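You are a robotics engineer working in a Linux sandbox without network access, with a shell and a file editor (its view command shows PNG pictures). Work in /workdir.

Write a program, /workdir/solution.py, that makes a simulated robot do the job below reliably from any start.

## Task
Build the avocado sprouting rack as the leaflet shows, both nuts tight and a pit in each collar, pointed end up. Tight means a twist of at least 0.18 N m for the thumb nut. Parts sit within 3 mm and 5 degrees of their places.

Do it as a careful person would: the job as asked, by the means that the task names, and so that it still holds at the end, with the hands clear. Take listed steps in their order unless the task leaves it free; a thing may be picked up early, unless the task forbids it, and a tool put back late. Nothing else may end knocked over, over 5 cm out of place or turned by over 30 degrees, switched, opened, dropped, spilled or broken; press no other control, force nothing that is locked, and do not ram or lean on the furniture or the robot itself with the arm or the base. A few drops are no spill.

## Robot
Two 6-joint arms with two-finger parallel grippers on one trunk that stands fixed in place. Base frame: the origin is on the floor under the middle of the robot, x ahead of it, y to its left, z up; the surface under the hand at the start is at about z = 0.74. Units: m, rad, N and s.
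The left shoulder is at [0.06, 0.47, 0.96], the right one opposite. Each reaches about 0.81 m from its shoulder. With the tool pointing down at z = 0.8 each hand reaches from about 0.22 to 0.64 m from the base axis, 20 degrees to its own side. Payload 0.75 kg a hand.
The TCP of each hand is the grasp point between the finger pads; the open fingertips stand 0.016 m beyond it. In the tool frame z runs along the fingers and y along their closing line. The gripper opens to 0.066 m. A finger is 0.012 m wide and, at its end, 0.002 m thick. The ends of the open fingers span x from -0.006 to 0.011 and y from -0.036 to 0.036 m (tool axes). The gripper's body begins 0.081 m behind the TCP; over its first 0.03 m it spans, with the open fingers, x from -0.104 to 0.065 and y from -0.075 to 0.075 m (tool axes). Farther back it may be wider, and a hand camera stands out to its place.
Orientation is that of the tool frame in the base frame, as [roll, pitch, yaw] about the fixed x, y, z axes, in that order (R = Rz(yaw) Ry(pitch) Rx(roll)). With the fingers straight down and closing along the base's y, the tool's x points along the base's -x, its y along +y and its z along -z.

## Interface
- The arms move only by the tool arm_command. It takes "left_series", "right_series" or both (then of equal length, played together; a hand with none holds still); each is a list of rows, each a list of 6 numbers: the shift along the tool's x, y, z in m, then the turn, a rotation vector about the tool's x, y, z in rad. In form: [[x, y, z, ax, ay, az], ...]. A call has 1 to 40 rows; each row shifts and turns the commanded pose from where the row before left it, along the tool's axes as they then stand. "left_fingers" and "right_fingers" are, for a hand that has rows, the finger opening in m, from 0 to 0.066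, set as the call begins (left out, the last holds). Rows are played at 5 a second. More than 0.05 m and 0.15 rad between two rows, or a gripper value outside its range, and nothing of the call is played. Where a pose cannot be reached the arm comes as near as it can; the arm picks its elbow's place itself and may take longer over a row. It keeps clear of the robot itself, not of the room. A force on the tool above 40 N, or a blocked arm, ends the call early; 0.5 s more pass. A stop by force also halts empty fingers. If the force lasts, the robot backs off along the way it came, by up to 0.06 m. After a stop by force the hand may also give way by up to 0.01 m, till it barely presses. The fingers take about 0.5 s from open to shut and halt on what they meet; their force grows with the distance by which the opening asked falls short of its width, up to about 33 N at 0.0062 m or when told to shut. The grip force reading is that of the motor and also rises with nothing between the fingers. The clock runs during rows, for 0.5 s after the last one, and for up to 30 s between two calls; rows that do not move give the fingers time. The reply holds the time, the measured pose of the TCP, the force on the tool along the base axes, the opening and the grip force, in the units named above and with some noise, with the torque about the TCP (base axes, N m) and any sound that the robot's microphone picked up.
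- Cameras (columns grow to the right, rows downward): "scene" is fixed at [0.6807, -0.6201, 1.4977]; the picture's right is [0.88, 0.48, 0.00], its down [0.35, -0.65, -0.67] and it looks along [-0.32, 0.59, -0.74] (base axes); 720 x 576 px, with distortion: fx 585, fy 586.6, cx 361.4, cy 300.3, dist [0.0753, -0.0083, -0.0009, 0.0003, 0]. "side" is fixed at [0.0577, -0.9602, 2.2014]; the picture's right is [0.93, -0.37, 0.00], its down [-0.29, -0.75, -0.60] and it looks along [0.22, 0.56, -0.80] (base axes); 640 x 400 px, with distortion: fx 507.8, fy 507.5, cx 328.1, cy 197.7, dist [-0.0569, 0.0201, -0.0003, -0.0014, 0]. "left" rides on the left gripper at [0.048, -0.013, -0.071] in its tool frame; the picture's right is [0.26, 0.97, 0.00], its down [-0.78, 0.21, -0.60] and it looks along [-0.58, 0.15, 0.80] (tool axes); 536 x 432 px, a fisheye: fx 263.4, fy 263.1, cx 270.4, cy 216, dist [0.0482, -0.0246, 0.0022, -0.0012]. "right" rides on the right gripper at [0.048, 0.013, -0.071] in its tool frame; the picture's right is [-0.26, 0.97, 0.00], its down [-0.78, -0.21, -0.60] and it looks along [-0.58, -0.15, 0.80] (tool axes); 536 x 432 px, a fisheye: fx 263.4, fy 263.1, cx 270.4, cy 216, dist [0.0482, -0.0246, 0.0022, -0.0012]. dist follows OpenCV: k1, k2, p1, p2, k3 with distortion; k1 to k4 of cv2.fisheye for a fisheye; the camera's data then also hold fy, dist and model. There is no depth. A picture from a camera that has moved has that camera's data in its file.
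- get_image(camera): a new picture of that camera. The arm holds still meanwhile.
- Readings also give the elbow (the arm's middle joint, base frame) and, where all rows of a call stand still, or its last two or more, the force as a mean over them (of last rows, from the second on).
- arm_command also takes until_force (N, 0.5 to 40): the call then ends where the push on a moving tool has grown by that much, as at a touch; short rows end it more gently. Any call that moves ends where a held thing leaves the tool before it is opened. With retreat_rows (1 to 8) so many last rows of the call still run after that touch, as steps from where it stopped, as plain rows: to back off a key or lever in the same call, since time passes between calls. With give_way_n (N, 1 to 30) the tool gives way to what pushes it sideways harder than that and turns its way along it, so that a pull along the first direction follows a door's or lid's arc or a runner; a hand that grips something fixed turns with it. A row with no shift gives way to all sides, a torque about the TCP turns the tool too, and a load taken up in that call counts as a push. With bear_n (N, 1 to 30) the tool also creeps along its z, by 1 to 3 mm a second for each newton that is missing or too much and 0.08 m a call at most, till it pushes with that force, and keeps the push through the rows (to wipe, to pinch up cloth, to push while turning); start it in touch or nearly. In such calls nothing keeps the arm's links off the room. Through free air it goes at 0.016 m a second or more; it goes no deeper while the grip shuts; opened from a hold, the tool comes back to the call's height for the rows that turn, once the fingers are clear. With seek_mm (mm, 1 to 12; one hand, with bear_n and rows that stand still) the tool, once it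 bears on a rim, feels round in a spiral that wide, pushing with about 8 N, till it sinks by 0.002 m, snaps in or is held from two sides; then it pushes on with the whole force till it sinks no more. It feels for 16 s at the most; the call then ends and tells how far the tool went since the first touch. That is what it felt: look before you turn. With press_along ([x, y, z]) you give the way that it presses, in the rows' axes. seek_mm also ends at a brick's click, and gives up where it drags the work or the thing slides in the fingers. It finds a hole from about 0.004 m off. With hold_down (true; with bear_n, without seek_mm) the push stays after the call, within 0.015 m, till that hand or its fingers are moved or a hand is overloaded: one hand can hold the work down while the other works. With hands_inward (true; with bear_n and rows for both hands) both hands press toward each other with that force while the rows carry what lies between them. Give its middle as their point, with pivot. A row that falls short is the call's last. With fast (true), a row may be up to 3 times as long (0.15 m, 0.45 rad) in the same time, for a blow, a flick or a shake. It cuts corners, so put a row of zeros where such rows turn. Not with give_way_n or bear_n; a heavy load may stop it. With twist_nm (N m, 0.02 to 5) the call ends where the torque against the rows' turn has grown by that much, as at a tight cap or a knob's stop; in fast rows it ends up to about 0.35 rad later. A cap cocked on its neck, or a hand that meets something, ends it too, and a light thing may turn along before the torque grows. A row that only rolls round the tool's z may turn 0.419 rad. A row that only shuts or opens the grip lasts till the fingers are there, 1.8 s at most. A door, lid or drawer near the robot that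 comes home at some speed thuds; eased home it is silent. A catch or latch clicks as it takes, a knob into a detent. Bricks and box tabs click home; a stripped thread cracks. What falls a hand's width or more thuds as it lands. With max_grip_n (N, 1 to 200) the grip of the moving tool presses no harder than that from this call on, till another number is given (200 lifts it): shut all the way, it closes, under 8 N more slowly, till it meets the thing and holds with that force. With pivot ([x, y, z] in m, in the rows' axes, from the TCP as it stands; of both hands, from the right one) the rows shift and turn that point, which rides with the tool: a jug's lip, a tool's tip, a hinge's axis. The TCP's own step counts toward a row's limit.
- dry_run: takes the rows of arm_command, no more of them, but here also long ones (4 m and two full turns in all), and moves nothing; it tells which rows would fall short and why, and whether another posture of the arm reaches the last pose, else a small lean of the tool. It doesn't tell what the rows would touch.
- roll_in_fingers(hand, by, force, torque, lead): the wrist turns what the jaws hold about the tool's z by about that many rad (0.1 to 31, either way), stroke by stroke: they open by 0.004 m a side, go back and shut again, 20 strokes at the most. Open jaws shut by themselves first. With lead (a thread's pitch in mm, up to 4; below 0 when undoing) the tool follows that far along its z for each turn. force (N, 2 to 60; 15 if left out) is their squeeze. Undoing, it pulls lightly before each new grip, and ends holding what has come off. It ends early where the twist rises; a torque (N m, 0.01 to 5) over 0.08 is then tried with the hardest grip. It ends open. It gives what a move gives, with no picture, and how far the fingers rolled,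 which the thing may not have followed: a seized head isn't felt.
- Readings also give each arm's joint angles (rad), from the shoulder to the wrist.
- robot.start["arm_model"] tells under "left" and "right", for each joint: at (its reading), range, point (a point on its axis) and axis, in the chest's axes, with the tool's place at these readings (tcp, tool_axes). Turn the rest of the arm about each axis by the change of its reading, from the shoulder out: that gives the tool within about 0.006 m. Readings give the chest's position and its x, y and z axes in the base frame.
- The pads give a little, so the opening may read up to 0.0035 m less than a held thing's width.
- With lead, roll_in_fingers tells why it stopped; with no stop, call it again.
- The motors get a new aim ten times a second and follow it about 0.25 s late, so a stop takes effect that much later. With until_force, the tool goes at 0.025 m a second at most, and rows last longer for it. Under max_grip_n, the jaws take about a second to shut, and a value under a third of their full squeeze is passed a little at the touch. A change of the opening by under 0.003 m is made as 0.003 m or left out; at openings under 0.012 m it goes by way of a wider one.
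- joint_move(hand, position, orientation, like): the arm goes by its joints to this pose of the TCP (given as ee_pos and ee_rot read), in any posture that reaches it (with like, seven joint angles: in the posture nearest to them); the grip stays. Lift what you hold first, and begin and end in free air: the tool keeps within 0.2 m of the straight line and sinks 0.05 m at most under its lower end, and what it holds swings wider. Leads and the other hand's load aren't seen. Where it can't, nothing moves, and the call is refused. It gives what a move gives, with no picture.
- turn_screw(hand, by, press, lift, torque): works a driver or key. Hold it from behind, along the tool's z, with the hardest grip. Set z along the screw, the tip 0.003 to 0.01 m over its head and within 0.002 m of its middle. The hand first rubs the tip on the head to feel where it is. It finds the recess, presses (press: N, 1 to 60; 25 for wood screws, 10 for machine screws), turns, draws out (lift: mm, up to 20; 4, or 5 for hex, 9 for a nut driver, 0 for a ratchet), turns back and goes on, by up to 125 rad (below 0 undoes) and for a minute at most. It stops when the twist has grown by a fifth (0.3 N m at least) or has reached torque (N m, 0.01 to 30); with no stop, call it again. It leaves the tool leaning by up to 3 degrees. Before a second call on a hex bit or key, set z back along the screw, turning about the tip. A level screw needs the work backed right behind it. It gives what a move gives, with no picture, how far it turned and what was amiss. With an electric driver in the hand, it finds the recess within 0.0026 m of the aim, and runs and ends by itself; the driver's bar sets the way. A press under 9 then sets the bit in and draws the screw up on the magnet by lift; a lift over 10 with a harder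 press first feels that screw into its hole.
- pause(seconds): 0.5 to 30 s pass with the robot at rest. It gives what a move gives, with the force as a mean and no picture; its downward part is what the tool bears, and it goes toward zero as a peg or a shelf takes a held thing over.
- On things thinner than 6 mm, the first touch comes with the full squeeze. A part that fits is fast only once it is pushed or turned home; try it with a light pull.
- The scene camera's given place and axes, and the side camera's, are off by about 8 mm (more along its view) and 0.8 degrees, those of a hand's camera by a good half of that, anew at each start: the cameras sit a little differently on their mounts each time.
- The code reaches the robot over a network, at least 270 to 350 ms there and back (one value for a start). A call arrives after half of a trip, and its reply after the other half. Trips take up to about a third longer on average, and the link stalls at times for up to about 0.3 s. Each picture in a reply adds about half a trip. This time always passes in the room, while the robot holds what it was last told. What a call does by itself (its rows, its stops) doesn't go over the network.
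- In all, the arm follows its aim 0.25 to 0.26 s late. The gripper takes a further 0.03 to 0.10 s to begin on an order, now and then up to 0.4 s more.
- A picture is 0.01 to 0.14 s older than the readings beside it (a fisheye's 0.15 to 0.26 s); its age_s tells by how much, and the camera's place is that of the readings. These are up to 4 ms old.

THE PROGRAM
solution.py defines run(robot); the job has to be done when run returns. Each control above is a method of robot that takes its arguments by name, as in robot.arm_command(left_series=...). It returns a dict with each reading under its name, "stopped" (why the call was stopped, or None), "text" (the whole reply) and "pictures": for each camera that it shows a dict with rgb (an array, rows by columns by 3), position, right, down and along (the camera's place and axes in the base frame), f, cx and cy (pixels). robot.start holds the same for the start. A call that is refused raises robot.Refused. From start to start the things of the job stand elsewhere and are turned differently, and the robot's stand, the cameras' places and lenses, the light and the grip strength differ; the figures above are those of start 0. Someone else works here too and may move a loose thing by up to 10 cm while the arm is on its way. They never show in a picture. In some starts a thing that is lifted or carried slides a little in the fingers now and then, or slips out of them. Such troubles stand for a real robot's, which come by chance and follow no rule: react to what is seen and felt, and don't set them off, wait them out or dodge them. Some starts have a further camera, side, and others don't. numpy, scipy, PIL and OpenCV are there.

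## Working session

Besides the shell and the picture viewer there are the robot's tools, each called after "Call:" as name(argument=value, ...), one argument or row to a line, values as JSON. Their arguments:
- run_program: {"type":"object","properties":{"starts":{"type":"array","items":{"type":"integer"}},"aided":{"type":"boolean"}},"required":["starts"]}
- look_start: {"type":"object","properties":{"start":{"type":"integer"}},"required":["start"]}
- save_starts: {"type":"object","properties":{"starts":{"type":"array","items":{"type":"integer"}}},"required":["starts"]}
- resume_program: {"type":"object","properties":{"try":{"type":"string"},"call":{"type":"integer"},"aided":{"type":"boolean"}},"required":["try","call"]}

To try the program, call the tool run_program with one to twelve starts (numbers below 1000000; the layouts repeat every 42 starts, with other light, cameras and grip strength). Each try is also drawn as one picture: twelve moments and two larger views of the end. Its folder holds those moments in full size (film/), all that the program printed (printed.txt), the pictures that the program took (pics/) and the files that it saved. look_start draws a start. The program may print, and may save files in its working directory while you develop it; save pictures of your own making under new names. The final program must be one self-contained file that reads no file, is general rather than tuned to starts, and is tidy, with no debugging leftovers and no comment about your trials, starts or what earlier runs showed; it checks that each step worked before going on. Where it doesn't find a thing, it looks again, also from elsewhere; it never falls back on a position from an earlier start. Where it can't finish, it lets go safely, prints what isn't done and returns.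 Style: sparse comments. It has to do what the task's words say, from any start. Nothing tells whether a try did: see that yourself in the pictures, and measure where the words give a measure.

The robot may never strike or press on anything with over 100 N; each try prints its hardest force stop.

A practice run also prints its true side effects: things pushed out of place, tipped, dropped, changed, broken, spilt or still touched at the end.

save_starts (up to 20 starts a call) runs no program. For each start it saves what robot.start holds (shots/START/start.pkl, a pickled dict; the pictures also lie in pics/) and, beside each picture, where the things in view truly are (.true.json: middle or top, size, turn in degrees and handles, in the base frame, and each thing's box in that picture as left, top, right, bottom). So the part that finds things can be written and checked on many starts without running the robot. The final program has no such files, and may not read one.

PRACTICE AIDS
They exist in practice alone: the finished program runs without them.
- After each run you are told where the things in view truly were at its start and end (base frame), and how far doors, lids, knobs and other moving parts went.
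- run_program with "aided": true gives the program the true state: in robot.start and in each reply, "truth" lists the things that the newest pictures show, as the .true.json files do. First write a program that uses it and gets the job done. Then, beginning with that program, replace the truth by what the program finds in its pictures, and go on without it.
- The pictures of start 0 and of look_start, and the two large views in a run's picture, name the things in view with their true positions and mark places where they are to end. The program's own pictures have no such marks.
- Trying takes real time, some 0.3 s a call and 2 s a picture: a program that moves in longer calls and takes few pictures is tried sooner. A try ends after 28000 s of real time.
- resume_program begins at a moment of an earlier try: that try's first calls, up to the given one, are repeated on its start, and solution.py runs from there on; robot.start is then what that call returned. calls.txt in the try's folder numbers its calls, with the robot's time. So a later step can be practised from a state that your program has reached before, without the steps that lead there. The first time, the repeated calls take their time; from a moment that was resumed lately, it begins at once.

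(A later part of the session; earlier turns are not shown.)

```bash
cd /workdir; cat src/g_fit.py src/h_find.py src/i_scene.py
```

```text
# ---------------------------------------------------------------- fitting shapes to pictures

DICE = np.random.default_rng(0).normal(size=(1500, 6)) * np.linspace(0, 1.3, 1500)[:, None]


def spread(shift, angle, frame=np.eye(3), lever=np.zeros(3)):
    """Square root of a pose's covariance, from spreads in mm and degrees along a frame's axes and about a pivot."""
    root = np.kron(np.eye(2), frame) * np.r_[np.ones(3) * shift * MM, np.ones(3) * angle * DEG]
    root[:3] += np.cross(root[3:], lever, axis=0)
    return root


class Thing:
    def __init__(self, kind, shape, pose):
        self.kind, self.shape, self.pose = kind, shape, pose
        self.support = self.seen = self.tint = 0.0
        self.seat = None

    @property
    def middle(self):
        return self.pose @ self.shape.box.mean(0)

    @property
    def present(self):
        """Whether the last fit met its edges and its colour."""
        return self.seen >= 25 and self.support > (0.35 if self.tint > 0.15 else 0.55)

    @property
    def gone(self):
        """Whether the last fit clearly missed it."""
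        return self.seen >= 80 and self.support < (0.3 if self.tint > 0.1 else 0.5)

    def distance(self, points):
        return self.shape.distance(self.pose.inv @ points)

    def hides(self, points, eye):
        return self.shape.hides(self.pose.inv @ points, self.pose.inv @ eye)

    def outline(self, view, others=(), most=260):
        """Points and tangents, in its own frame, of the edges that a view should show."""
        shape, eye = self.shape, self.pose.inv @ view.pose.p
        at = shape.outline(eye)
        at = at[view.shows(view.project(self.pose @ shape.points[at]))]
        rays = eye - shape.points[at]
        pixels = view.focal[0] * shape.lengths[at] * norm(np.cross(shape.tangents[at], rays)) / norm(rays) ** 2
        at = at[np.diff(np.cumsum(pixels) // max(2.5, pixels.sum() / most), prepend=0) > 0]
        for thing in [self, view.blocked] + [t for t in others if t is not self]:
            at = at[~thing.hides(self.pose @ shape.points[at], view.pose.p)]
        return shape.points[at], shape.tangents[at]

    def edges(self, view, outline, reach):
        return Edges(view, self.pose @ outline[0], outline[1] @ self.pose.R.T, reach)

    def outlines(self, views, others):
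        found = [(view, self.outline(view, others)) for view in views]
        return [(view, outline) for view, outline in found if len(outline[0]) >= 6]


def search(thing, views, root, others=()):
    """Moves a thing to where its edges best meet those in the pictures, trying poses all over the given spread."""
    start = thing.pose
    for scale in (1, 0.5, 0.22, 0.1):
        trials = scale * DICE @ root.T
        score = -0.5 * (np.linalg.solve(root, (trials + thing.pose.minus(start)).T) ** 2).sum(0)
        for view, outline in thing.outlines(views, others):
            outline = [o[::1 + len(o) // 130] for o in outline]
            shifts = thing.edges(view, outline, 1).by_pose(thing.pose.p) @ trials.T
            size = np.percentile(abs(shifts[:, -100:]), 70)
            reach = int(min(3 * size + 3, 60))
            contrast = thing.edges(view, outline, reach).contrast
            merit = cv2.GaussianBlur(contrast ** 2 / (contrast ** 2 + 0.12 ** 2), (0, 1), max(0.6, size / 7))
            merit = np.pad(merit - merit.mean(1, keepdims=True), ((0, 0), (1, 1)))
            at = np.clip(shifts + reach + 2.5, 0, 2 * reach + 4).astype(int)
            score += 0.7 * np.take_along_axis(merit, at, 1).sum(0)
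        thing.pose = thing.pose.plus(trials[score.argmax()])


def refine(roots, views, others=()):
    """Fits things, each within its spread, to the edges; all views but the first may give way a little."""
    bodies = list(roots) + list(views)
    before = [b.pose for b in bodies]
    loose = [*roots.values(), spread(0.01, 0.01), *[spread(0.8, 0.15)] * (len(views) - 1)]
    prior = block_diag(*[np.linalg.inv(root @ root.T) for root in loose])
    for reach in (6, 4, 3, 3, 3):
        if reach != 4:
            outlines = {thing: thing.outlines(views, others) for thing in roots}
        normal, gradient = prior.copy(), prior @ np.concatenate([b.pose.minus(p) for b, p in zip(bodies, before)])
        for i, thing in enumerate(roots):
            thing.support = thing.seen = 0
            for view, outline in outlines[thing]:
                edges = thing.edges(view, outline, reach)
                offset, strength = edges.nearest()
                J = np.hstack([edges.by_pose(thing.pose.p), -edges.by_pose(view.pose.p)])
                weight = 0.3 * strength / (0.4 ** 2 + (1.5 * offset / reach) ** 2) / (1 + (offset / reach) ** 2 * 4)
                at = np.r_[6 * i + np.arange(6), 6 * bodies.index(view) + np.arange(6)]
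                normal[np.ix_(at, at)] += J.T * weight @ J
                gradient[at] -= J.T @ (weight * offset)
                thing.support += (strength * np.exp(-offset ** 2)).sum()
                thing.seen += len(offset)
            thing.support /= max(thing.seen, 1)
        for body, step in zip(bodies, np.linalg.solve(normal, -gradient).reshape(-1, 6)):
            body.pose = body.pose.plus(step)


# ---------------------------------------------------------------- finding things

# Each material's range of tones (log red/green, log blue/green, log green, all against the table's), and its blur.
TONES = {"table": ((0, 0, 0.1), (0.02, 0, -0.3), 0.04),
         "base": ((0.12, -0.08, -0.6), (0.14, -0.1, -1.2), 0.05),
         "rail": ((0.36, -0.23, -0.6), (0.5, -0.39, -1.3), 0.045),
         "post": ((0.43, -0.56, -0.45), (0.51, -0.7, -0.85), 0.045),
         "nut": ((0.38, -0.9, 0), (0.5, -1.5, -0.8), 0.16),
         "vase": ((-0.3, -0.3, -0.9), (0.08, -0.5, -0.7), 0.17),
         "pit": ((0.52, -0.47, -0.6), (0.59, -0.63, -1.1), 0.045),
         "red": ((0.8, -0.2, -0.7), (1.5, -0.55, -1.5), 0.15),
         "blue": ((0, 0.27, -0.5), (-0.45, 0.58, -1.15), 0.11),
         "yellow": ((0.33, -0.9, 0), (0.4, -2.2, -0.4), 0.14),
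         "white": ((0.13, -0.1, 0.3), (0.17, -0.15, 0.1), 0.045)}
COLLARS = ("yellow", "blue", "white", "red")
SHAPES = {"base": BASE, "rail": RAIL, "post": POST, "nut": NUT, "vase": VASE, "pit": PIT, **dict.fromkeys(COLLARS, COLLAR)}
CELL = 2.5 * MM


def grid(low, high, z, cell=CELL):
    x, y = np.meshgrid(np.arange(low[0], high[0], cell), np.arange(low[1], high[1], cell), indexing="ij")
    return np.dstack([x, y, np.full_like(x, z)])


def table_colour(views):
    points = grid((0.38, -0.2), (0.62, 0.2), TABLE, 0.01).reshape(-1, 3)
    colours = np.concatenate([v.colours(v.project(points))[v.shows(v.project(points))] for v in views])
    blue = colours[:, 2] - colours[:, 0] / 2
    return np.median(colours[blue > np.median(blue)], 0)


def likeness(kind, points, views, others=(), slack=1):
    """How much, from 0 to 1, the pictures show a material at each point."""
    a, b, blur = TONES[kind]
    scale = np.array([blur, blur, 0.25]) * slack
    flat = points.reshape(-1, 3)
    total, count = np.zeros(len(flat)), np.full(len(flat), 0.1)
    for view in views:
        offset = flat - view.pose.p
        at = np.flatnonzero((offset @ view.pose.R[:, 2] > 0.4 * norm(offset)) & (norm(offset) < 0.45))
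        pixels = view.project(flat[at])
        shown = view.shows(pixels)
        for thing in others:
            shown[shown] = ~thing.hides(flat[at[shown]], view.pose.p)
        at = at[shown]
        light = np.log((view.colours(pixels[shown]) + 8) / (view.white + 8))
        tone, line = (light[:, [0, 2, 1]] - light[:, 1:2] * [1, 1, 0] - a) / scale, np.subtract(b, a) / scale
        miss = tone - np.clip(tone @ line / (line @ line), 0, 1)[:, None] * line
        weight = (0.25 / np.maximum(norm(offset[at]), 0.15)) ** 2
        total[at] += weight * np.exp(-0.5 * (miss ** 2).sum(1))
        count[at] += weight
    return (total / count).reshape(points.shape[:-1])


def stances(kind, fallen=False):
    """The ways a thing can rest on z = 0."""
    shape = SHAPES[kind]
    if kind in ("base", "rail"):
        return [upright((0, 0, 0), a * DEG) for a in range(-180, 0, 4)]
    if not fallen:
        return [upright((0, 0, 0), a * DEG) for a in range(0, 90 if kind == "post" else 1, 15)]
    side = Pose((-shape.height / 2, 0, shape.box[1, 0]), rot_y(np.pi / 2))
    return [upright((0, 0, 0), a * DEG) @ side for a in range(0, 360, 15)] + [Pose((0, 0, shape.height), rot_y(np.pi))]


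def candidates(kind, poses, views, low, high, count):
    """The poses, shifted over a part of the table, at which a thing's colour fills its shape and ends there."""
    shape, maps, scores = SHAPES[kind], {}, []
    for pose in poses:
        corners = pose @ shape.points[::5]
        bottom, top = corners[:, 2].min(), corners[:, 2].max()
        radius = (abs(corners[:, :2]).max(0) // CELL + 6) * CELL
        score, levels = 1, (0.8,) if top - bottom < 0.03 else (0.08, 0.5, 0.92) if top > 0.845 else (0.3, 0.7)
        for z in (round(bottom + share * (top - bottom), 3) for share in levels):
            if z not in maps:
                maps[z] = likeness(kind, grid(low, high, z), views)
            distance = shape.distance(pose.inv @ grid(-radius, radius + CELL / 2, z), holes=kind != "vase")
            inside, around = distance < 0, (distance > 3 * MM) & (distance < 12 * MM)
            pattern = inside / inside.sum() - around / around.sum()
            score = score * np.maximum(cv2.filter2D(maps[z], -1, pattern, borderType=cv2.BORDER_CONSTANT), 0) ** (1 / len(levels))
        scores.append(score)
    best, which, found = np.max(scores, 0), np.argmax(scores, 0), []
    places = grid(low, high, 0)
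    while len(found) < count and best.max() > 0.04:
        at = np.unravel_index(best.argmax(), best.shape)
        found.append((best[at], poses[which[at]].shifted(places[at])))
        best[norm(places - places[at]) < max(0.018, shape.box[1, 1])] = 0
    return found


def nearest(views, point, count=8):
    """Copies of the closest views that show a point."""
    showing = [view for view in views if view.shows(view.project(point))]
    return [copy.copy(view) for view in sorted(showing, key=lambda view: norm(view.pose.p - point))[:count]]


def tint(thing, views, others):
    """How much the pictures show a thing's colour where it is thought to be."""
    shares = likeness(thing.kind, thing.pose @ thing.shape.inside, views, [t for t in others if t is not thing], 2)
    return np.sort(shares)[len(shares) // 2:].mean()


def find(kind, poses, views, low, high, others, count=1):
    """Up to so many things of a kind, apart from the ones that are known."""
    found = []
    for _, pose in candidates(kind, poses, views, low, high, 2 * count + 6):
        known, tries = others + found, []
        for yaw in (0, 30, -30) if kind == "post" and pose.lean < 0.5 else (0,):
            thing = Thing(kind, SHAPES[kind], Pose(pose.p, rot_z(yaw * DEG) @ pose.R))
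            close, lever = nearest(views, thing.middle), thing.pose.p - thing.middle
            if len(close) >= 3 and not overlaps(thing, known):
                tilt = 0.5 if pose.lean < 0.5 else 5
                search(thing, close, spread([7, 7, 4], [tilt, tilt, 8], lever=lever), known)
                refine({thing: spread(3, [2 * tilt, 2 * tilt, 3], lever=lever)}, close, known)
                thing.tint = tint(thing, close, known)  # dev
                if thing.support > 0.42 and tint(thing, close, known) > 0.45 and not overlaps(thing, known):
                    tries.append(thing)
        found += sorted(tries, key=lambda t: -t.support)[:1]
        if len(found) == count:
            break
    return found


def overlaps(thing, others):
    points = thing.pose @ thing.shape.inside
    return any((other.shape.distance(other.pose.inv @ points, holes=other.shape in (BASE, RAIL)) < 0).mean() > 0.35
               for other in others if other is not thing)


# ---------------------------------------------------------------- the scene

PARTS = {"base": 1, "rail": 1, **dict.fromkeys(COLLARS, 1), "pit": 4, "vase": 4, "post": 2, "nut": 2}
BENCH = np.array([[0.2, -0.62], [0.76, 0.54]])


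class Scene:
    """What is known about the table: its height and bare places, the parts, and whatever else stands on it."""

    def __init__(self):
        self.things, self.table, self.clutter, self.bare = [], TABLE, None, None
        self.lost = [Thing(kind, SHAPES[kind], None) for kind, count in PARTS.items() for _ in range(count)]

    def of(self, kind):
        return [thing for thing in self.things if thing.kind == kind]

    def bears(self, thing):
        return any(other.seat and thing in other.seat.supports for other in self.things)

    def lose(self, thing):
        say('   lost', thing.kind, (thing.pose.p / MM).round(), thing.support, thing.seen, thing.tint)  # dev
        self.things.remove(thing)
        self.lost.append(thing)
        thing.seat = None

    def carry(self, before, base, but=()):
        """What stands in the rack goes along with the base."""
        for thing in self.things:
            if thing.seat and thing not in but:
                thing.pose = base.pose @ before.inv @ thing.pose

    def discover(self, views, fallen=False):
        for kind in PARTS:
            lost = [thing for thing in self.lost if thing.kind == kind]
            poses = [pose.shifted(UP * (self.table + 4 * MM)) for pose in stances(kind, fallen)]
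            for thing, found in zip(lost, find(kind, poses, views, *BENCH, self.things, len(lost)) if lost else ()):
                before, thing.pose = thing.pose, found.pose
                thing.support, thing.tint, thing.seen = found.support, found.tint, found.seen  # dev
                if before and kind == "base":
                    self.carry(before, thing)
                if before: say('   found', kind, (thing.pose.p / MM).round(), round(thing.pose.lean / DEG), found.support, found.tint)  # dev
                self.lost.remove(thing)
                self.things.append(thing)

    def fit(self, roots, views):
        """Updates those of the things that the pictures show."""
        before, views = {thing: thing.pose for thing in roots}, [copy.copy(view) for view in views]
        for thing, root in roots.items():
            search(thing, views, root, self.things)
        refine(roots, views, self.things)
        for thing in roots:
            thing.tint = tint(thing, views, self.things)
        show(roots, before, views, self.things)  # dev
        for thing in roots:
            if not thing.present:
                thing.pose = before[thing]
            elif thing.kind == "base":
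                self.carry(before[thing], thing, roots)

    def review(self, things, views):
        """Takes the things for lost that pictures ought to show, and don't."""
        for thing in things:
            close = [view for view in nearest(views, thing.middle, 4) if norm(view.pose.p - thing.middle) < 0.35]
            if len(close) >= 2:
                self.fit({thing: standing(thing, 2.5)}, close)
                if thing.gone:
                    self.lose(thing)

    def map(self, views, landmarks):
        self.table = self.of("base")[0].pose.p[2] - 0.3 * MM
        a, b = (post.pose for post in self.of("post"))
        if abs(norm(b.p - a.p) - 0.08) < 4 * MM and min(a.p[2], b.p[2]) > self.table + 6 * MM:
            self.things.append(Thing("holder", HOLDER, upright((a.p + b.p) / 2, np.arctan2(*(b.p - a.p)[1::-1]))))
        apart = np.min([t.shape.distance(t.pose.inv @ landmarks, holes=False) for t in self.things], 0) > 0.015
        high = landmarks[apart & (landmarks[:, 2] > self.table + 0.025) & (landmarks[:, 0] > 0.35)]
        self.clutter = KDTree(high[KDTree(high).query(high, 4)[0][:, -1] < 0.04])
        bare = cv2.blur(likeness("table", grid(*BENCH, self.table), views), (3, 3)) > 0.35
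        self.bare = cv2.distanceTransform(np.pad(np.uint8(bare), 1), cv2.DIST_L2, 5)[1:-1, 1:-1] * CELL

    def clearance(self, points, room=0, without=(), also=()):
        """The least distance, up to 4 cm, from points to anything."""
        gap = np.minimum(points[:, 2] - self.table, 0.04)
        if self.clutter is not None:
            gap = np.minimum(gap, self.clutter.query(points, distance_upper_bound=0.06)[0] - 0.015)
        for thing in [t for t in self.things if t not in without] + list(also):
            local = thing.pose.inv @ points
            near = (abs(local - np.clip(local, *thing.shape.box)) < 0.04).all(1)
            if near.any():
                gap[near] = np.minimum(gap[near], thing.shape.distance(local[near]))
        return (gap - room).min()

    def spots(self, thing, count=4):
        """Bare places that lie as close as can be to both shoulders."""
        places, found = grid(*BENCH, self.table)[self.bare > thing.shape.box[1, 0] + 0.018], []
        for other in self.things:
            if other is not thing and len(places):
                places = places[other.distance(places + UP * 0.01) > thing.shape.box[1, 0] + 0.025]
        while len(found) < count and len(places):
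            far = np.max([norm(places - shoulder(hand)) for hand in SIDE], 0)
            found.append(places[(np.maximum(far, 0.6) + 0.2 * abs(places[:, 0] - 0.35) + 0.1 * abs(places[:, 1])).argmin()])
            places = places[norm(places - found[-1]) > 0.04]
        return found


def standing(thing, shift=1.5):
    """How far a thing that stands still may be from where it is thought to be."""
    return spread([shift, shift, 0.7], [0.03, 0.03, 0.3 * shift] if thing.shape in (BASE, RAIL) else [0.3, 0.3, 0.6 * shift])


class Seat:
    """Where a part goes in the rack, as a point of each thing that bears it; how deep it goes in, and how true, in mm."""

    def __init__(self, base, anchors, depth, aim, press=2.5):
        self.base, self.anchors, self.supports = base, anchors, list(anchors)
        self.depth, self.aim, self.press = depth * MM, aim * MM, press * MM

    @property
    def pose(self):
        points = [thing.pose @ (np.array(point) * MM) for thing, point in self.anchors.items()]
        along = self.base.pose.R.T @ (points[-1] - points[0])
        yaw = np.arctan2(along[1], along[0]) if norm(along) > 0.1 else 0
        return Pose(np.mean(points, 0), self.base.pose.R @ rot_z(yaw))

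    def miss(self, thing):
        """How far a part lies from here, and how much it leans."""
        return norm(thing.middle - self.pose @ thing.shape.box.mean(0)), (self.pose.inv @ thing.pose).lean


class Spot:
    """A place on the table where a part waits for the other hand, or for a better hold."""

    supports, depth, aim, press = (), 0, 3 * MM, 2.5 * MM

    def __init__(self, pose):
        self.pose = pose
```

```bash
cd /workdir; cat src/j_plan.py
```

```text
# ---------------------------------------------------------------- planning

REACH = 0.595
PAD = np.array([3.2, 0, 10.7]) * MM
NEVER = 1e3

Grip = collections.namedtuple("Grip", "height width opening force ways")
GRIPS = {POST: Grip(42, 20, 36, 200, 4), RAIL: Grip(9.5, 20, 36, 200, 1), NUT: Grip(15, 26, 42, 15, 24),
         VASE: Grip(96, 44, 60, 15, 24), COLLAR: Grip(17, 55, 66, 15, 24), PIT: Grip(22, 35, 52, 15, 24)}


def holds(shape):
    """Tool poses in a part's frame, one of each kind that its symmetry tells apart."""
    places = [(x, side) for x in (-66, 0, 66) for side in (-90, 90)] if shape is RAIL else [(0, 0)]
    return [tool_pose(np.array([x, 0, GRIPS[shape].height]) * MM, heading * DEG, tilt * DEG) @ Pose(-PAD)
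            for x, heading in places for tilt in (0, 10, 20, 25, 30, 35, 40, 45, 50)]


def strain(hand, pose):
    """The cost of an arm's posture: stretched, near a joint's end, or with a straight wrist."""
    q = inverse(hand, pose)
    reach = norm(pose.p - pose.R[:, 2] * HAND - shoulder(hand))
    if q is None or reach > REACH:
        return NEVER
    room = min(*(q - Q_LOW), *(Q_HIGH - q))
    return NEVER if room < 0 else (max(reach - 0.56, 0) / 0.025) ** 2 + (max(0.4 - room, 0) / 0.23) ** 2 + 0.04 * q[5] ** 2


def forearm(hand, q):
    return Thing("arm", LIMB, Pose(chain(hand, q)[1][2], rot_z(q[0]) @ rot_y(q[1] + q[2])))


def within_reach(hand, pose):
    """The pose, drawn towards the shoulder as far as the arm's length asks."""
    wrist = pose.p - pose.R[:, 2] * HAND - shoulder(hand)
    beyond = norm(wrist[:2]) - np.sqrt(max((REACH + 2 * MM) ** 2 - wrist[2] ** 2, 0))
    return pose.shifted(-unit(wrist * [1, 1, 0]) * max(beyond, 0))


class Planner:
    def __init__(self, scene):
        self.scene = scene

    def best_turn(self, hand, thing, pose, hold, lift):
        """The cheapest of the turns about its axis with which a hold reaches a part at a pose, and its cost."""
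        grip = GRIPS[thing.shape]
        turns = [upright((0, 0, 0), a) for a in np.arange(grip.ways) * 2 * np.pi / grip.ways]
        tools = [pose @ turned @ hold for turned in turns]
        costs = [max(strain(hand, tool), strain(hand, tool.shifted(UP * lift))) + ((np.pi - tool.lean) / 0.6) ** 2 for tool in tools]
        best, bulk = (NEVER, None), gripper(grip.opening)
        for i in np.argsort(costs):
            if costs[i] >= best[0]:
                break
            gap = self.scene.clearance(tools[i] @ bulk.points, bulk.room, [thing])
            if gap > 1.2 * MM:
                best = min(best, (costs[i] + 3 * (max(0.012 - gap, 0) / 0.008) ** 2, turns[i]), key=lambda b: b[0])
        return best

    def taking(self, hand, thing, pose, hold):
        return self.best_turn(hand, thing, pose, hold, 0.025)

    def setting(self, hand, thing, seat, hold):
        return self.best_turn(hand, thing, seat.pose, hold, seat.depth + 0.012)

    def stops(self, thing, seat):
        """The seat itself, and places to set a part down on the way, each with the cost of the way on."""
        finals = [(self.setting(hand, thing, seat, hold)[0], hand, hold) for hand in SIDE for hold in holds(thing.shape)]
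        finals = sorted((f for f in finals if f[0] < NEVER), key=lambda f: f[0])[:4]
        stops = [(0, seat)]
        for spot in (Spot(Pose(place, seat.pose.R)) for place in self.scene.spots(thing)):
            costs = [cost + self.taking(hand, thing, spot.pose, hold)[0] for cost, hand, hold in finals]
            stops.append((4 + min(costs, default=NEVER), spot))
        return [stop for stop in stops if stop[0] < NEVER]

    def delivery(self, hand, thing, hold, stops, limit=NEVER):
        """The cost of the best stop for a part that is held so, the stop, and the part's turn there."""
        best = (limit, None, None)
        for onward, stop in sorted(stops, key=lambda s: s[0]):
            if onward < best[0]:
                cost, turned = self.setting(hand, thing, stop, hold)
                best = min(best, (cost + onward, stop, turned), key=lambda b: b[0])
        return best

    def pick(self, thing, stops):
        """The hand, and its pose in the part's frame, with which the way to the seat costs least."""
        best = (NEVER, None, None)
        for hand in SIDE:
            for hold in holds(thing.shape):
                cost, turned = self.taking(hand, thing, thing.pose, hold)
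                if cost < best[0]:
                    cost += self.delivery(hand, thing, hold, stops, best[0] - cost)[0] + 1e-6
                    best = min(best, (cost, hand, turned @ hold), key=lambda b: b[0])
        return best

    def stroke(self, nut):
        """The hand that can turn a nut farthest at a time, its hold, and the headings of one clockwise stroke."""
        best, bulk = (0, None), gripper(GRIPS[NUT].opening)
        for hand, hold in itertools.product(SIDE, holds(NUT)):
            def free(heading):
                tool = upright(nut.pose.p, heading) @ hold
                return strain(hand, tool) < 2.5 and self.scene.clearance(tool @ bulk.points, bulk.room, [nut]) > 2 * MM

            ahead, steps = np.arctan2(*(nut.pose.p - shoulder(hand))[1::-1]), np.arange(0, 135, 5) * DEG
            headings = [*itertools.takewhile(free, ahead + steps)][::-1] + [*itertools.takewhile(free, ahead - steps)][1:]
            best = max(best, (len(headings) * hold.lean ** 3, hand, hold, headings), key=lambda b: b[0])
        if best[1] is None or len(best[3]) < 6:
            raise Failed("no hand can turn the nut")
        return best[1:]

    def route(self, arm, goal, others):
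        """Joint angles that lead out, up, across and in to a pose, and by how much they fall short of the room wanted."""
        points, room = arm.bulk()

        def gap(q):
            at = np.vstack([arm.errors.tool(q) @ points, forearm(arm.hand, q).pose @ LIMB.points[::5]])
            return self.scene.clearance(at, np.r_[room, np.zeros(len(at) - len(room))], [arm.held], others)

        @functools.cache
        def leg(pose, level, way):
            aside = (0 * UP, -0.08 * pose.R[:, 2], 0.12 * unit((shoulder(arm.hand) - pose.p) * [1, 1, 0]))[way]
            out = pose.shifted(aside)
            rise = max(self.scene.table + level - (out @ points)[:, 2].min(), 0)
            poses = [pose.shifted(aside * share) for share in np.linspace(0, 1, 5 * bool(way), endpoint=False)]
            poses += [out.shifted(UP * z) for z in np.linspace(0, rise, 1 + int(rise / 0.02 + 0.9))]
            path = [arm.errors.joints(within_reach(arm.hand, p), None) for p in poses]
            if any(q is None for q in path) or abs(np.diff(path, axis=0)).max(initial=0) > 1:
                return NEVER, path
            gaps = np.array([gap(q) for q in path])
            wanted = np.minimum(0.016, gaps[0] + 3 * MM * np.arange(len(path))) - 2 * MM
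            return (wanted - gaps).max() + (NEVER if gaps.min() < min(gaps[0] - MM, MM) else 0), path

        start, best = arm.pose, (0.012, None)
        near = norm(goal.p - start.p) < 0.03 and norm(goal.minus(start)[3:]) < 0.2
        ways = [(0, 0)] if arm.held else sorted(itertools.product(range(3), repeat=2), key=sum)
        for (out, into), level in itertools.product(ways, (0, 0.135, 0.16, 0.19, 0.22, 0.26, 0.1, 0.07)[0 if near else 1:]):
            (short, first), (shorter, last) = leg(start, level, out), leg(goal, level, into)
            if max(short, shorter) < best[0]:
                first = [arm.q] + first[1:]
                across = np.linspace(first[-1], last[-1], 2 + int(abs(first[-1] - last[-1]) @ [12, 9, 7, 4, 4, 4]))[1:-1]
                short = max(short, shorter, *((0.004 if near else 0.014) - gap(q) for q in across))
                best = min(best, (short, [*first[1:], *across, *last[::-1]]), key=lambda b: b[0])
                if short < best[0] + 1e-9: told = (level, out, into)  # dev
                if short < MM:
                    break
        if best[1] is None:
            raise NoWay(f"the {arm.hand} hand finds no free way")
        say(f'    route {arm.hand} level {told[0]} slack {-best[0] / MM:.0f} rows {len(best[1])} ways {told[1:]}')  # dev
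        return best

    def viewpoint(self, arm, points, subjects=(), others=(), eyes=(), slope=30):
        """The way to where a hand camera sees points from close by, and across the lines from other eyes."""
        mount, centre, options = arm.errors.mount, points.mean(0), []
        for dip, droop in itertools.product((15, 30, 45, 60), (-15, 0, 15)):
            level = tool_pose((0, 0, 0), 0, (54 - dip + droop) * DEG).R
            aim = np.arctan2(*(level @ mount.R[:, 2])[1::-1])
            for bearing, distance in itertools.product(np.arange(0, 360, 20) * DEG, (0.15, 0.18, 0.22, 0.28)):
                sight, R = rot_z(bearing) @ rot_y(dip * DEG)[:, 0], rot_z(bearing - aim) @ level
                pose = Pose(centre - distance * sight - R @ mount.p, R)
                alike = sum((sight @ unit(centre - eye)) ** 2 for eye in eyes)
                cost = strain(arm.hand, pose) + distance / 0.05 + ((dip - slope) / 20) ** 2 + abs(droop) / 40 + 4 * alike
                options.append((cost, pose))
        best, bulk = (NEVER, None), gripper(66)
        blocks = [thing for thing in self.scene.things if thing not in subjects] + list(others[:1])
        for cost, pose in sorted(options, key=lambda o: o[0]):
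            if cost >= best[0]:
                break
            if self.scene.clearance(pose @ bulk.points, bulk.room, also=others) > 0.018:
                cost += 10 * np.any([thing.hides(points, pose @ mount.p) for thing in blocks], 0).mean()
                if cost < best[0]:
                    with contextlib.suppress(NoWay):
                        short, path = self.route(arm, pose, others)
                        best = min(best, (cost + max(short - MM, 0) / MM, path), key=lambda b: b[0])
        if best[1] is None:
            raise NoWay(f"the {arm.hand} hand finds no place to look from")
        return best[1]
```

```bash
cd /workdir; cat src/k_job.py; cat dev/hooks.py dev/t_job.py dev/build.py dev/fake.py
```

```text
# ---------------------------------------------------------------- the job

# Tool poses (x, y towards the own side, z, heading, tilt) from which each hand surveys the table.
SURVEY = [(0.33, 0.17, 1.0, 0, 0), (0.33, 0.36, 0.98, 0, 0), (0.4, 0.42, 0.97, 50, 15), (0.52, 0.36, 0.98, -40, 10),
          (0.52, 0.25, 0.97, 10, 30), (0.4, 0.22, 0.96, 90, 0), (0.42, 0.1, 0.96, 120, 5), (0.45, 0.02, 0.95, 50, 35),
          (0.36, 0.0, 0.95, 10, 20), (0.34, 0.08, 0.95, -45, 0), (0.3, 0.2, 0.95, -90, 0), (0.3, 0.3, 0.95, -20, 25),
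          (0.3, 0.28, 1.05, 40, -20), (0.45, 0.33, 0.95, 150, 0), (0.4, 0.15, 0.94, 70, 40), (0.34, 0.33, 1.0, 30, 0)]
PITCH = 1 * MM
TIGHT = 0.28
TROUBLES = 3


def lookouts(hand, swing=0):
    return [within_reach(hand, tool_pose([x, -SIDE[hand] * y, z], SIDE[hand] * (heading + swing) * DEG, tilt * DEG))
            for x, y, z, heading, tilt in SURVEY]


def ring(pose, radius, z=0.0):
    a = np.arange(8) * np.pi / 4
    return pose @ np.c_[radius * np.cos(a), radius * np.sin(a), np.full(8, z)]


class Job:
    def __init__(self, robot):
        self.rig, self.scene = Rig(robot), Scene()
        self.arms, self.planner = self.rig.arms, Planner(self.scene)
        self.placed, self.tight, self.focus, self.troubles = {}, set(), None, 0

    def other(self, arm):
        return self.arms[OTHER[arm.hand]]

    def travel(self, arm, goal):
        arm.follow(self.planner.route(arm, goal, self.other(arm).limbs)[1], fingers=None if arm.held else OPEN)

    def park(self, arm):
        home = tool_pose([0.3, -0.38 * SIDE[arm.hand], 1.02], 0)
        if not arm.held and norm(home.minus(arm.pose)) > 0.03:
            self.travel(arm, home)

    def look(self, arm):
        return View(self.rig.picture(arm.hand), arm)

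    def tour(self, arm, poses):
        views = []
        self.park(self.other(arm))
        for pose in poses:
            with contextlib.suppress(NoWay):
                self.travel(arm, pose)
                views.append(self.look(arm))
        return views

    def survey(self):
        """Calibrates the arms and finds all parts, looking from other angles while some are missing."""
        views = []
        for arm in self.arms.values():
            arm.move(tool_pose([*arm.pose.p[:2], max(1.02, arm.pose.p[2])], 0))
        for swing in (0, -25, 25):
            views += [view for hand, arm in self.arms.items() for view in self.tour(arm, lookouts(hand, swing))]
            landmarks = Calibration(views, {hand: arm.errors for hand, arm in self.arms.items()}).points
            for hand, arm in self.arms.items():
                own = [view for view in views if view.hand == hand]
                arm.white = table_colour(own)
                for view in own:
                    view.white = arm.white
            self.scene.discover(views)
            if not self.scene.lost:
                return self.scene.map(views, landmarks)
        raise Failed(f"not found: {', '.join(thing.kind for thing in self.scene.lost)}")

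    def look_again(self):
        """Checks the parts round the place of a trouble, and searches ever farther for those that are gone."""
        def remoteness(option):
            offset = (option[1] @ option[0].errors.mount).inv @ self.focus
            return norm(offset) + 0.4 * norm(unit(offset) - unit(np.array([0, -0.3, 1])))

        scene, views, swing = self.scene, [], (self.troubles % 3 - 1) * 20
        options = sorted(((arm, pose) for arm in self.arms.values() if not arm.held for pose in lookouts(arm.hand, swing)), key=remoteness)
        for batch in (options[:4], options[4:12], options[12:]):
            for arm in self.arms.values():
                poses = [pose for owner, pose in batch if owner is arm]
                views += self.tour(arm, poses) if poses else []
            scene.review(scene.of("base"), views)
            scene.discover(views)
            if scene.of("base"):
                held = [arm.held for arm in self.arms.values()]
                scene.review([t for t in scene.things if t.kind not in ("base", "holder") and t not in held and not scene.bears(t)], views)
                scene.discover(views)
                scene.discover(views, fallen=True)
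            if not scene.lost:
                break

    def measure(self, arm, seat, watcher=None):
        """Finds how the held part sits in the fingers and where its seat is."""
        views = [self.look(a) for a in (arm, watcher) if a]
        thing, tool = arm.held, arm.errors.tool(views[0].q)
        thing.pose = tool @ arm.hold.inv
        for scale in (1, 3):
            roots = {support: standing(support) for support in seat.supports}
            roots[thing] = spread([2 * scale, 0.7, 2 * scale], [1, 3 * scale, 1], tool.R, thing.pose.p - tool @ PAD)
            self.scene.fit(roots, views)
            arm.hold = thing.pose.inv @ tool
            absent = [t for t in roots if t.gone or t is thing and not t.present]
            if not absent:
                return
        raise Failed(f"the {absent[0].kind} is not where it should be")

    def spy(self, thing, root, views, supports=()):
        self.scene.fit({**{support: standing(support) for support in supports}, thing: root}, views)
        if not thing.present:
            raise Failed(f"the {thing.kind} is not where it should be")

    def grip(self, arm, thing, force):
        arm.fingers(0, 6, max_grip_n=force)
        say('    shut', arm.width, arm.reading('grip_force'))  # dev
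        if abs(arm.width - GRIPS[thing.shape].width * MM) > 5 * MM:
            raise Failed(f"the fingers missed the {thing.kind}")

    def reach(self, arm, thing, hold):
        """Brings the open fingers down round a part."""
        self.focus, tool = thing.middle, thing.pose @ hold
        above = (thing.pose @ thing.shape.hull)[:, 2].max() + 0.022 - (tool @ TIP)[2]
        self.park(self.other(arm))
        self.travel(arm, within_reach(arm.hand, tool.shifted(UP * above)))
        self.spy(thing, standing(thing, 2.5), [self.look(arm)])
        tool = thing.pose @ hold
        close = within_reach(arm.hand, tool.shifted(UP * (above - 0.015)))
        arm.move(close, 0.01, fingers=GRIPS[thing.shape].opening * MM)
        arm.settle(close, 2 * MM, tries=3)
        arm.move(tool.shifted(UP * 2 * MM), 0.008)
        arm.settle(tool.shifted(UP * MM), 0.9 * MM, tries=5)

    def pick(self, arm, thing, hold):
        self.reach(arm, thing, hold)
        self.grip(arm, thing, GRIPS[thing.shape].force)
        off = (arm.pose.inv @ (thing.pose @ hold @ PAD))[1]
        arm.held, arm.hold, thing.seat = thing, thing.pose.inv @ arm.pose @ Pose([0, off, 0]), None
        self.lift(arm)

    def lift(self, arm):
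        """Draws the held part straight up till it is free."""
        points, heights = arm.held.pose @ arm.held.shape.hull, np.arange(0.025, 0.11, 0.01)
        free = (z for z in heights if self.scene.clearance(points + UP * z, without=[arm.held]) > 4 * MM)
        arm.rise(next(free, heights[0]), 0.005)

    def deliver(self, arm, stops):
        thing = arm.held
        cost, seat, turned = self.planner.delivery(arm.hand, thing, arm.hold, stops)
        if seat is None:
            raise Failed(f"the {thing.kind} cannot be set down as it is held")
        say(f'  deliver {thing.kind} by {arm.hand} to', (seat.pose.p / MM).round(), f'cost {cost:.1f}')  # dev

        def goal(height):
            return (seat.pose @ turned @ arm.hold).shifted(UP * height)

        self.focus = seat.pose.p
        self.park(self.other(arm))
        self.travel(arm, goal(seat.depth + 0.012))
        watcher = self.watch(arm, seat, goal) if seat.supports else None
        self.measure(arm, seat, watcher)
        self.insert(arm, seat, goal, watcher)
        self.release(arm)
        thing.pose = seat.pose @ turned
        root = spread([1.5, 1.5, 2], 3, lever=thing.pose.p - thing.middle)
        self.spy(thing, root, [self.look(a) for a in (arm, watcher) if a], seat.supports)
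        off = thing.pose.minus(seat.pose @ turned)  # dev
        say('  placed off', (off[:3] / MM).round(1), (off[3:] / DEG).round(1))  # dev
        if seat.supports:
            off, lean = seat.miss(thing)
            if off > 3 * MM or lean > (10 if thing.shape is NUT else 4) * DEG:
                return print(f"The {thing.kind} sits {off / MM:.1f} mm and {lean / DEG:.1f} degrees off: setting it anew.")
            thing.seat = seat

    def watch(self, arm, seat, goal):
        """Brings the free hand to where it sees the part go in."""
        thing, watcher = arm.held, self.other(arm)
        others = [Thing("hand", gripper(66), goal(z)) for z in (seat.depth + 0.005, 0, 0.04, 0.08)] + arm.limbs
        if thing.shape is RAIL:
            place = seat.pose @ Pose([-np.sign(arm.hold.p[0] + SIDE[arm.hand] * MM) * SOCKETS[1] * MM, 0, 0])
        else:
            place = seat.pose
        points = np.vstack([ring(place, min(thing.shape.box[1, 1], 0.02), seat.depth + z) for z in (2 * MM, 0.02)])
        eyes = [] if thing.shape is RAIL else [goal(seat.depth) @ arm.errors.mount.p]
        slope = 15 if thing.shape is PIT else 30
        watcher.follow(self.planner.viewpoint(watcher, points, [thing, *seat.supports], others, eyes, slope))
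        return watcher

    def insert(self, arm, seat, goal, watcher):
        thing = arm.held
        feet = np.array([[x * MM, 0, 0] for x in (SOCKETS if thing.shape is RAIL else [0])])
        for attempt in range(10):
            if seat.supports:
                arm.move(goal(seat.depth + 5 * MM), 0.005)
                arm.settle(goal(seat.depth + 5 * MM), 2 * seat.aim, arm.hold.inv @ feet, 3)
                self.measure(arm, seat, watcher)
            arm.settle(goal(seat.depth + 3 * MM), seat.aim, arm.hold.inv @ feet)
            for height in [seat.depth - 7 * MM] * int(seat.depth > 0.01) + [-seat.press]:
                arm.move(goal(height), 0.003, free=False)
                behind = (arm.pose @ PAD - goal(max(height, 0)) @ PAD)
                say(f'    sunk to {height / MM:.0f}:', (behind / MM).round(1), arm.reading('contact_force'))  # dev
                if behind[2] > 4.5 * MM:
                    break
            arm.relax()
            if not seat.supports:
                return
            self.measure(arm, seat, watcher)
            gap = (thing.pose @ feet)[:, 2] - seat.pose.p[2]
            say('    gap', (gap / MM).round(1))  # dev
            if gap.max() < 2.5 * MM:
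                return
        raise Failed(f"the {thing.kind} does not go in")

    def release(self, arm):
        thing, arm.held = arm.held, None
        arm.fingers(GRIPS[thing.shape].opening * MM)
        self.leave(arm, thing)

    def leave(self, arm, thing):
        arm.rise((thing.pose @ thing.shape.hull)[:, 2].max() + 0.01 - (arm.pose @ TIP)[2], 0.008)
        arm.rise(0.012, fingers=OPEN)

    def bring(self, name, seat):
        """Takes a part one leg of the way to its seat."""
        for arm in self.arms.values():
            if arm.held:
                thing = arm.held
                stops = self.planner.stops(thing, seat)[thing.kind != name[0]:]
                break
        else:
            loose = sorted((thing for thing in self.scene.of(name[0]) if not thing.seat), key=lambda t: norm(t.pose.p - seat.pose.p))
            for thing in loose:
                stops = self.planner.stops(thing, seat)
                cost, hand, hold = self.planner.pick(thing, stops)
                if hand:
                    break
            else:
                raise Failed(f"no hand can bring a {name[0]} to its place")
            say(f'pick {name[0]} by {hand} cost {cost:.1f} tilt {180 - hold.lean / DEG:.0f} heading {(thing.pose @ hold).yaw / DEG % 360 - 180:.0f}')  # dev
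            arm = self.arms[hand]
            self.pick(arm, thing, hold)
        self.deliver(arm, stops)
        if thing.seat:
            self.placed[name] = thing

    def tighten(self, nut):
        """Runs a nut down with a light grip that slips at the end, then twists it tight with a hard one."""
        hand, hold, headings = self.planner.stroke(nut)
        say(f'tighten by {hand} tilt {180 - hold.lean / DEG:.0f} arc {len(headings) * 5 - 5}')  # dev
        arm, arc = self.arms[hand], headings[0] - headings[-1]
        pace = 0.3 if hold.lean > 3.1 else 0.15

        def tools(first, last, step, sink=0.0):
            shares = np.linspace(0, 1, 2 + int(abs(last - first) / step))[1:]
            return [upright(nut.pose.p - UP * sink * share, first + (last - first) * share) @ hold for share in shares]

        nut.pose = upright(nut.pose.p, headings[0])
        self.reach(arm, nut, hold)
        post, height, snug, twist, unseen = nut.seat.supports[0], 93 * MM, False, TIGHT, 0
        for _ in range(int(12 * 2 * np.pi / arc) + 10):
            self.grip(arm, nut, 200 if snug else GRIPS[NUT].force)
            angle = min(arc, 1) if snug else arc
            path = tools(headings[0], headings[0] - angle, 0.03 if snug else pace, 0.6 * MM + PITCH * angle / (2 * np.pi))
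            try:
                arm.trace(path, free=False, fast=not snug, twist_nm=twist if snug else 0.13)
                twist, tight, snug = max(twist - 0.02 * snug, 0.21), False, False
            except Twisted:
                tight, snug = snug, True
            say('    stroke', snug, tight, arm.reading('torque'), arm.reading('contact_force'), ((arm.pose.inv @ (nut.pose @ hold @ PAD) - PAD) / MM).round(1))  # dev
            arm.fingers(GRIPS[NUT].opening * MM)
            arm.rest()
            turned = wrap(headings[0] - arc / 2 - (arm.pose @ hold.inv).yaw) + arc / 2
            views = [self.look(arm)] if tight else []
            arm.trace(tools(headings[0] - turned, headings[0], pace), fast=True)
            height, unseen = max(height - PITCH * turned / (2 * np.pi), 87 * MM), unseen + turned
            nut.pose = nut.pose.shifted(UP * (post.pose.p[2] + height - nut.pose.p[2]))
            if snug or unseen > 3:
                self.spy(nut, spread([1, 1, 1 if tight else 0.03], 0.3), [self.look(arm)] + views)
                unseen = 0
                say('    height', ((post.pose.inv @ nut.pose.p) / MM).round(1))  # dev
            if tight:
                break
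            arm.settle(upright(nut.pose.p, headings[0]) @ hold, 1.5 * MM, PAD[None], 3)
        self.leave(arm, nut)
        if not tight:
            raise Failed("the nut does not get tight")
        self.tight.add(nut)

    def seats(self):
        """The leaflet's steps in their order; each seat is worked out when its turn has come."""
        base, placed = self.scene.of("base")[0], self.placed
        for x in SOCKETS:
            yield ("post", x), Seat(base, {base: (x, 0, 6.5)}, 15, 0.7)
        yield ("rail", 0), Seat(base, {placed["post", x]: (0, 0, 75) for x in SOCKETS}, 22, 0.8)
        rail = placed["rail", 0]
        for x in SOCKETS:
            yield ("nut", x), Seat(base, {placed["post", x]: (0, 0, 87 if placed.get(("nut", x)) in self.tight else 93)}, 4, 0.7)
        for x in SLOTS:
            way = np.sign(rail.pose.R[:, 0] @ base.pose.R[:, 0])
            yield ("vase", x), Seat(base, {base: (x, 0, 18), rail: (way * x, 0, -64)}, 76, 0.9)
        for x, colour in zip(SLOTS, COLLARS):
            yield (colour, x), Seat(base, {placed["vase", x]: (0, 0, 102)}, 8, 1)
        for i in (1, 2, 0, 3):
            yield ("pit", SLOTS[i]), Seat(base, {placed[COLLARS[i], SLOTS[i]]: (0, 0, 7)}, 2, 0.6, 0.5)

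    def advance(self):
        """Works on the first step that is not done; False where there is none."""
        checkpoint(self)  # dev
        for name, seat in self.seats():
            thing = self.placed.get(name)
            if not (thing and thing.seat):
                self.placed.pop(name, None)
                self.bring(name, seat)
                return True
            if thing.shape is NUT and thing not in self.tight:
                self.tighten(thing)
                return True
        return False

    def recover(self):
        for arm in self.arms.values():
            arm.rest()
            if arm.held and arm.width < 0.012:
                self.focus = np.r_[arm.held.middle[:2], self.scene.table]
                self.scene.lose(arm.held)
                arm.held = None
            if arm.held:
                self.lift(arm)
            elif arm.pose.p[2] < self.scene.table + 0.2:
                arm.fingers(arm.width + 0.012 * (0.012 < arm.width and arm.reading("grip_force") > 5))
            arm.rise(max(self.scene.table + 0.2 - arm.pose.p[2], 0), 0.01)
        self.look_again()

    def build(self):
        if self.scene.bare is None:  # dev
            self.survey()
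        trouble = None
        while self.troubles < TROUBLES:
            try:
                if trouble:
                    self.recover()
                while self.advance():
                    pass
                return
            except Failed as failure:
                trouble, self.troubles = failure, self.troubles + 1
                print(f"Trouble: {trouble}.")
                say('TROUBLE', trouble)  # dev
        raise trouble
import pickle,os,time,sys,traceback
np.set_printoptions(precision=4,suppress=True,linewidth=200)
class DEV: out=None;robot=None;n=0;t0=time.time();last=None
def say(*a):
    if DEV.out: print(*a,file=DEV.out,flush=True)
class Recorder:
    def __init__(s,robot,n=0):
        s._r=robot; s.start=robot.start; s.Refused=robot.Refused; s.n=n; s.f=open('calls.log','w')
    def __getattr__(s,n):
        def f(**k):
            r=getattr(s._r,n)(**k); s.n+=1
            if n!='get_image': print(s.n,n,{a:(len(b) if 'series' in a else b) for a,b in k.items()},'|',' '.join(l for l in r['text'].split('\n') if not l.startswith(('chest','left_elbow','right_elbow')) and 'allow a turn' not in l),file=s.f,flush=True)
            extra=[l for l in r['text'].split('\n') if n!='get_image' and not l.startswith(('chest','left_','right_','t:')) and 'allow a turn' not in l]
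            if r.get('stopped') or extra: say(f'   [#{s.n} {n}]',r.get('stopped'),extra)
            return r
        return f
def _names(): return {k:v for k,v in globals().items() if isinstance(v,Shape) or (isinstance(v,type) and v.__module__==Pose.__module__)}
class _P(pickle.Pickler):
    def persistent_id(s,o):
        if isinstance(o,Recorder): return 'robot'
        if isinstance(o,Gripper): return 'gripper'
        if isinstance(o,(Shape,type)):
            for k,v in _names().items():
                if v is o: return k
class _U(pickle.Unpickler):
    def persistent_load(s,k): return DEV.robot if k=='robot' else gripper(66) if k=='gripper' else globals()[k]
def dump(o,path):
    with open(path,'wb') as f:_P(f).dump(o)
def undump(path): return _U(open(path,'rb')).load()
def checkpoint(job):
    if not DEV.robot: return
    os.makedirs('ck',exist_ok=True);dump(job,f'ck/{DEV.robot.n}.pkl');say(f'--- checkpoint {DEV.robot.n} t={job.rig.last["t"]} real={time.time()-DEV.t0:.0f}')
def overlay(v,things,others,size=400,gamma=.7,centre=None,radius=None):
    t=things[-1];c=t.middle if centre is None else centre;r=radius or norm(t.shape.box[1]-t.shape.box[0])/2+.008
    uv=v.project(c+r*np.r_[np.eye(3),-np.eye(3)])
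    lo=np.maximum(uv.min(0),0);hi=np.minimum(uv.max(0),[536,432]);c=(lo+hi)/2;s=size/max((hi-lo).max(),20)
    A=np.float32([[s,0,size/2-s*c[0]],[0,s,size/2-s*c[1]]])
    im=cv2.warpAffine((255*(v.rgb/255)**gamma).astype(np.uint8),A,(size,size),flags=cv2.INTER_CUBIC)
    for t in things:
        o=t.outline(v,others)
        if len(o[0])==0: continue
        e=t.edges(v,o,3);off,st=e.nearest()
        for p,g in zip((e.at-c)*s+size/2,st*np.exp(-off**2)): cv2.circle(im,(int(round(p[0])),int(round(p[1]))),1,(0,255,0) if g>.4 else (255,0,60),-1)
    return im
def show(roots,before,views,things):
    if not DEV.robot: return
    n=DEV.robot.n;os.makedirs('ov',exist_ok=True)
    r=lambda v:' '.join(f'{x:.1f}' for x in v)
    say(f'      fit#{n}',' | '.join(f'{t.kind} {t.support:.2f}/{t.seen}/{t.tint:.2f} [{r((t.middle-before[t]@t.shape.box.mean(0))/MM)}] [{r(t.pose.minus(before[t])[3:]/DEG)}]' for t in roots))
    cv2.imwrite(f'ov/{n}.jpg',np.hstack([overlay(v,list(roots),things) for v in views[:4]])[...,::-1])
    W=[copy.copy(v) for v in views]
    for v in W: v.rgb=v.rgb.astype(np.uint8)
    dump((roots,before,W,things),f'ov/{n}.pkl')
_send=Arm.send
def _logged(s,orders,*a,**k):
    q0,o0=s.q,s.order;r=_send(s,orders,*a,**k)
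    if DEV.robot:
        with open('servo.log','a') as f: print(DEV.robot.n,int(s.hand=='left'),len(orders),int(s.held is not None),sys._getframe(1).f_code.co_name,*(f'{x:.5f}' for x in np.r_[q0,o0,orders[max(len(orders)-4,0)],s.order,s.q]),file=f)
    return r
Arm.send=_logged
def begin(robot):
    DEV.out=open('out.txt','w');DEV.t0=time.time()
    if robot.start['t']>0:
        tr,n=open('/workdir/dev/resume.txt').read().split();DEV.robot=Recorder(robot,int(n));job=undump(f'/workdir/runs/{tr}/ck/{n}.pkl');job.rig.last={**job.rig.last,**robot.start};job.__dict__={**dict(tight=set(),focus=None),**job.__dict__,'troubles':0};job.scene.__dict__.setdefault('lost',[])
    else: DEV.robot=Recorder(robot);job=Job(DEV.robot)
    return job
def run(robot):
    job=begin(robot)
    try: job.build()
    except Exception: say(traceback.format_exc());print(traceback.format_exc()[-300:])
"""build.py [devfile]: src/*.py + dev/hooks.py + tail -> solution.py; `build.py final` strips the dev lines"""
import glob,sys
s=''.join(open(f).read() for f in sorted(glob.glob('/workdir/src/*.py'))).rstrip()+'\n'
hooks=open('/workdir/dev/hooks.py').read()
open('/workdir/dev/sol.py','w').write(s+'\n\n'+hooks)
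if sys.argv[1:]==['final']: s=''.join(l for l in s.splitlines(True) if not l.rstrip().endswith('# dev'))
else: s+='\n\n'+hooks+''.join('\n\n'+open(f).read() for f in (sys.argv[1:] or ['/workdir/dev/t_job.py']))
open('/workdir/solution.py','w').write(s)
"""kinematic dry run of the whole job on truth layouts"""
from offl import *
import sol,json
from colstat import SH
KIND={'slate':'base','walnut':'rail','rack':'post','glass':'vase','avocado':'pit'}
class Fake:
    Refused=Exception
    def __init__(s,start): s.start=start;s.last=dict(start);s.n=0;s.rows=0;s.pose={h:tool_reading(start,h) for h in SIDE}
    def arm_command(s,**k):
        s.n+=1;r=s.last=dict(s.last)
        for h in SIDE:
            if h+'_series' not in k: continue
            a=s.job.arms[h];s.rows+=len(k[h+'_series']);q=a.order+a.sag(a.order)-np.clip(a.lead,-FRICTION,FRICTION)*0;T=forward(h,q)
            if (abs(q[[0,3,5]])>3).any() or q[1]>1.215 or q[2]<.3 or not .08<q[4]<2.15: say('LIMIT',q)
            r[h+'_ee_pos']=T.p;r[h+'_ee_rot']=Rotation.from_matrix(T.R).as_euler('xyz');g=SIDE[h];r[h+'_joint angles']=[g*q[0],q[1],0,q[2],g*q[3],q[4],g*q[5]]
            if h+'_fingers' in k: r[h+'_grip_width']=k[h+'_fingers'] or s.job.width
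        r['stopped']=None
        if 'twist_nm' in k:
            s.tw=getattr(s,'tw',0)+1
            if s.tw%3!=1: r['stopped']='torque grew'
        return r
class Dry(Job):
    def look(s,arm): v=View.__new__(View);v.q=arm.q;return v
    def grip(s,arm,thing,force): s.width=GRIPS[thing.shape].width*MM;Job.grip(s,arm,thing,force)
    def recover(s): raise SystemError
def setup(n):
    rng=np.random.default_rng(n);jit=n>=20;n%=20
    st=pickle.load(open(f'/workdir/shots/{n}/start.pkl','rb'));R=Fake(st);J=R.job=Dry(R);S=J.scene
    for t in json.load(open(f'/workdir/shots/{n}/pics/000_scene.true.json'))['things']+sum((json.load(open(f'/workdir/shots/{n}/pics/000_{c}.true.json'))['things'] for c in SIDE),[]):
        k=t['name'].split()[0];k=KIND.get(k,k)
        if k in SH and all(norm(u.pose.p[:2]-t['centre'][:2])>.01 for u in S.things): S.things.append(Thing(k,SH[k],upright([*t['centre'][:2],t['foot_top_z'][0]],t['yaw']*DEG)))
    for t in S.of('post'): S.things.append(Thing('nut',NUT,upright([*(t.pose@[0,-.07,0])[:2],.744])))
    if jit:
        b,r=S.of('base')[0],S.of('rail')[0];d=np.r_[rng.uniform(-.01,.02),rng.uniform(-.02,.02),0]
        for k in range(99):
            B=Pose(b.pose.p+d,rot_z(rng.uniform(-102,-80)*DEG));Rr=Pose(r.pose.p+d+np.r_[rng.uniform(-.015,.015),rng.uniform(-.02,.02),0],rot_z(rng.uniform(-108,-75)*DEG))
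            if BASE.distance(B.inv@(Rr@RAIL.hull)).min()>.02: b.pose,r.pose=B,Rr;break
        for t in S.things:
            if t not in (b,r): t.pose=t.pose.shifted(d*[.5,1,1])
    a,b=(p.pose for p in S.of('post'));S.things.append(Thing('holder',HOLDER,upright((a.p+b.p)/2,np.arctan2(*(b.p-a.p)[1::-1]))))
    base=S.of('base')[0].pose;G=grid(*BENCH,TABLE);edge=min(base.p[0]-.15,.32)
    S.bare=np.maximum(np.minimum(G[...,0]-edge,.17-abs(G[...,1]-base.p[1])),0)
    S.fit=lambda roots,v:[t.__dict__.update(seen=100,support=1) for t in roots];S.lost=[]
    for a in J.arms.values(): a.move(tool_pose([*a.pose.p[:2],1.02],0));J.park(a)
    return J,R
def one(n):
    sol.FRICTION[:]=1e-6
    J,R=setup(n);sol.DEV.out=open(f'/workdir/tmp/dry{n}.txt','w');t=time.time();miss={k:n-len(J.scene.of(k)) for k,n in PARTS.items() if n!=len(J.scene.of(k))}
    try: J.build();res='ok'
    except SystemError as e: res='FAIL'
    L=open(f'/workdir/tmp/dry{n}.txt').read().split('\n')
    return f'{n} {miss or ""} {res} {time.time()-t:.0f}s calls {R.n} rows {R.rows} minslack {min(int(l.split()[5]) for l in L if "route" in l)} '+' '.join('{}{}:{}/{}'.format(w[1][:2],w[3][0].upper(),w[7],w[5]) for w in (l.split() for l in L if l.startswith('pick')))+' '+' | '.join(l.replace('tighten by ','') for l in L if l.startswith(('tighten','TROUBLE','LIMIT')))
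if __name__=='__main__':
    from multiprocessing import Pool
    for r in Pool(2).imap(one,list(map(int,sys.argv[1:])) or range(20)): print(r,flush=True)
```

```bash
cd /workdir; sed -i 's/^TROUBLES = 3/TROUBLES = 4/' src/k_job.py; python3 dev/build.py; echo "024_start0 501" > dev/resume.txt; ls runs | tail -5
```

```text
021_start0
022_start0
023_start0
024_start0
025_start0
```

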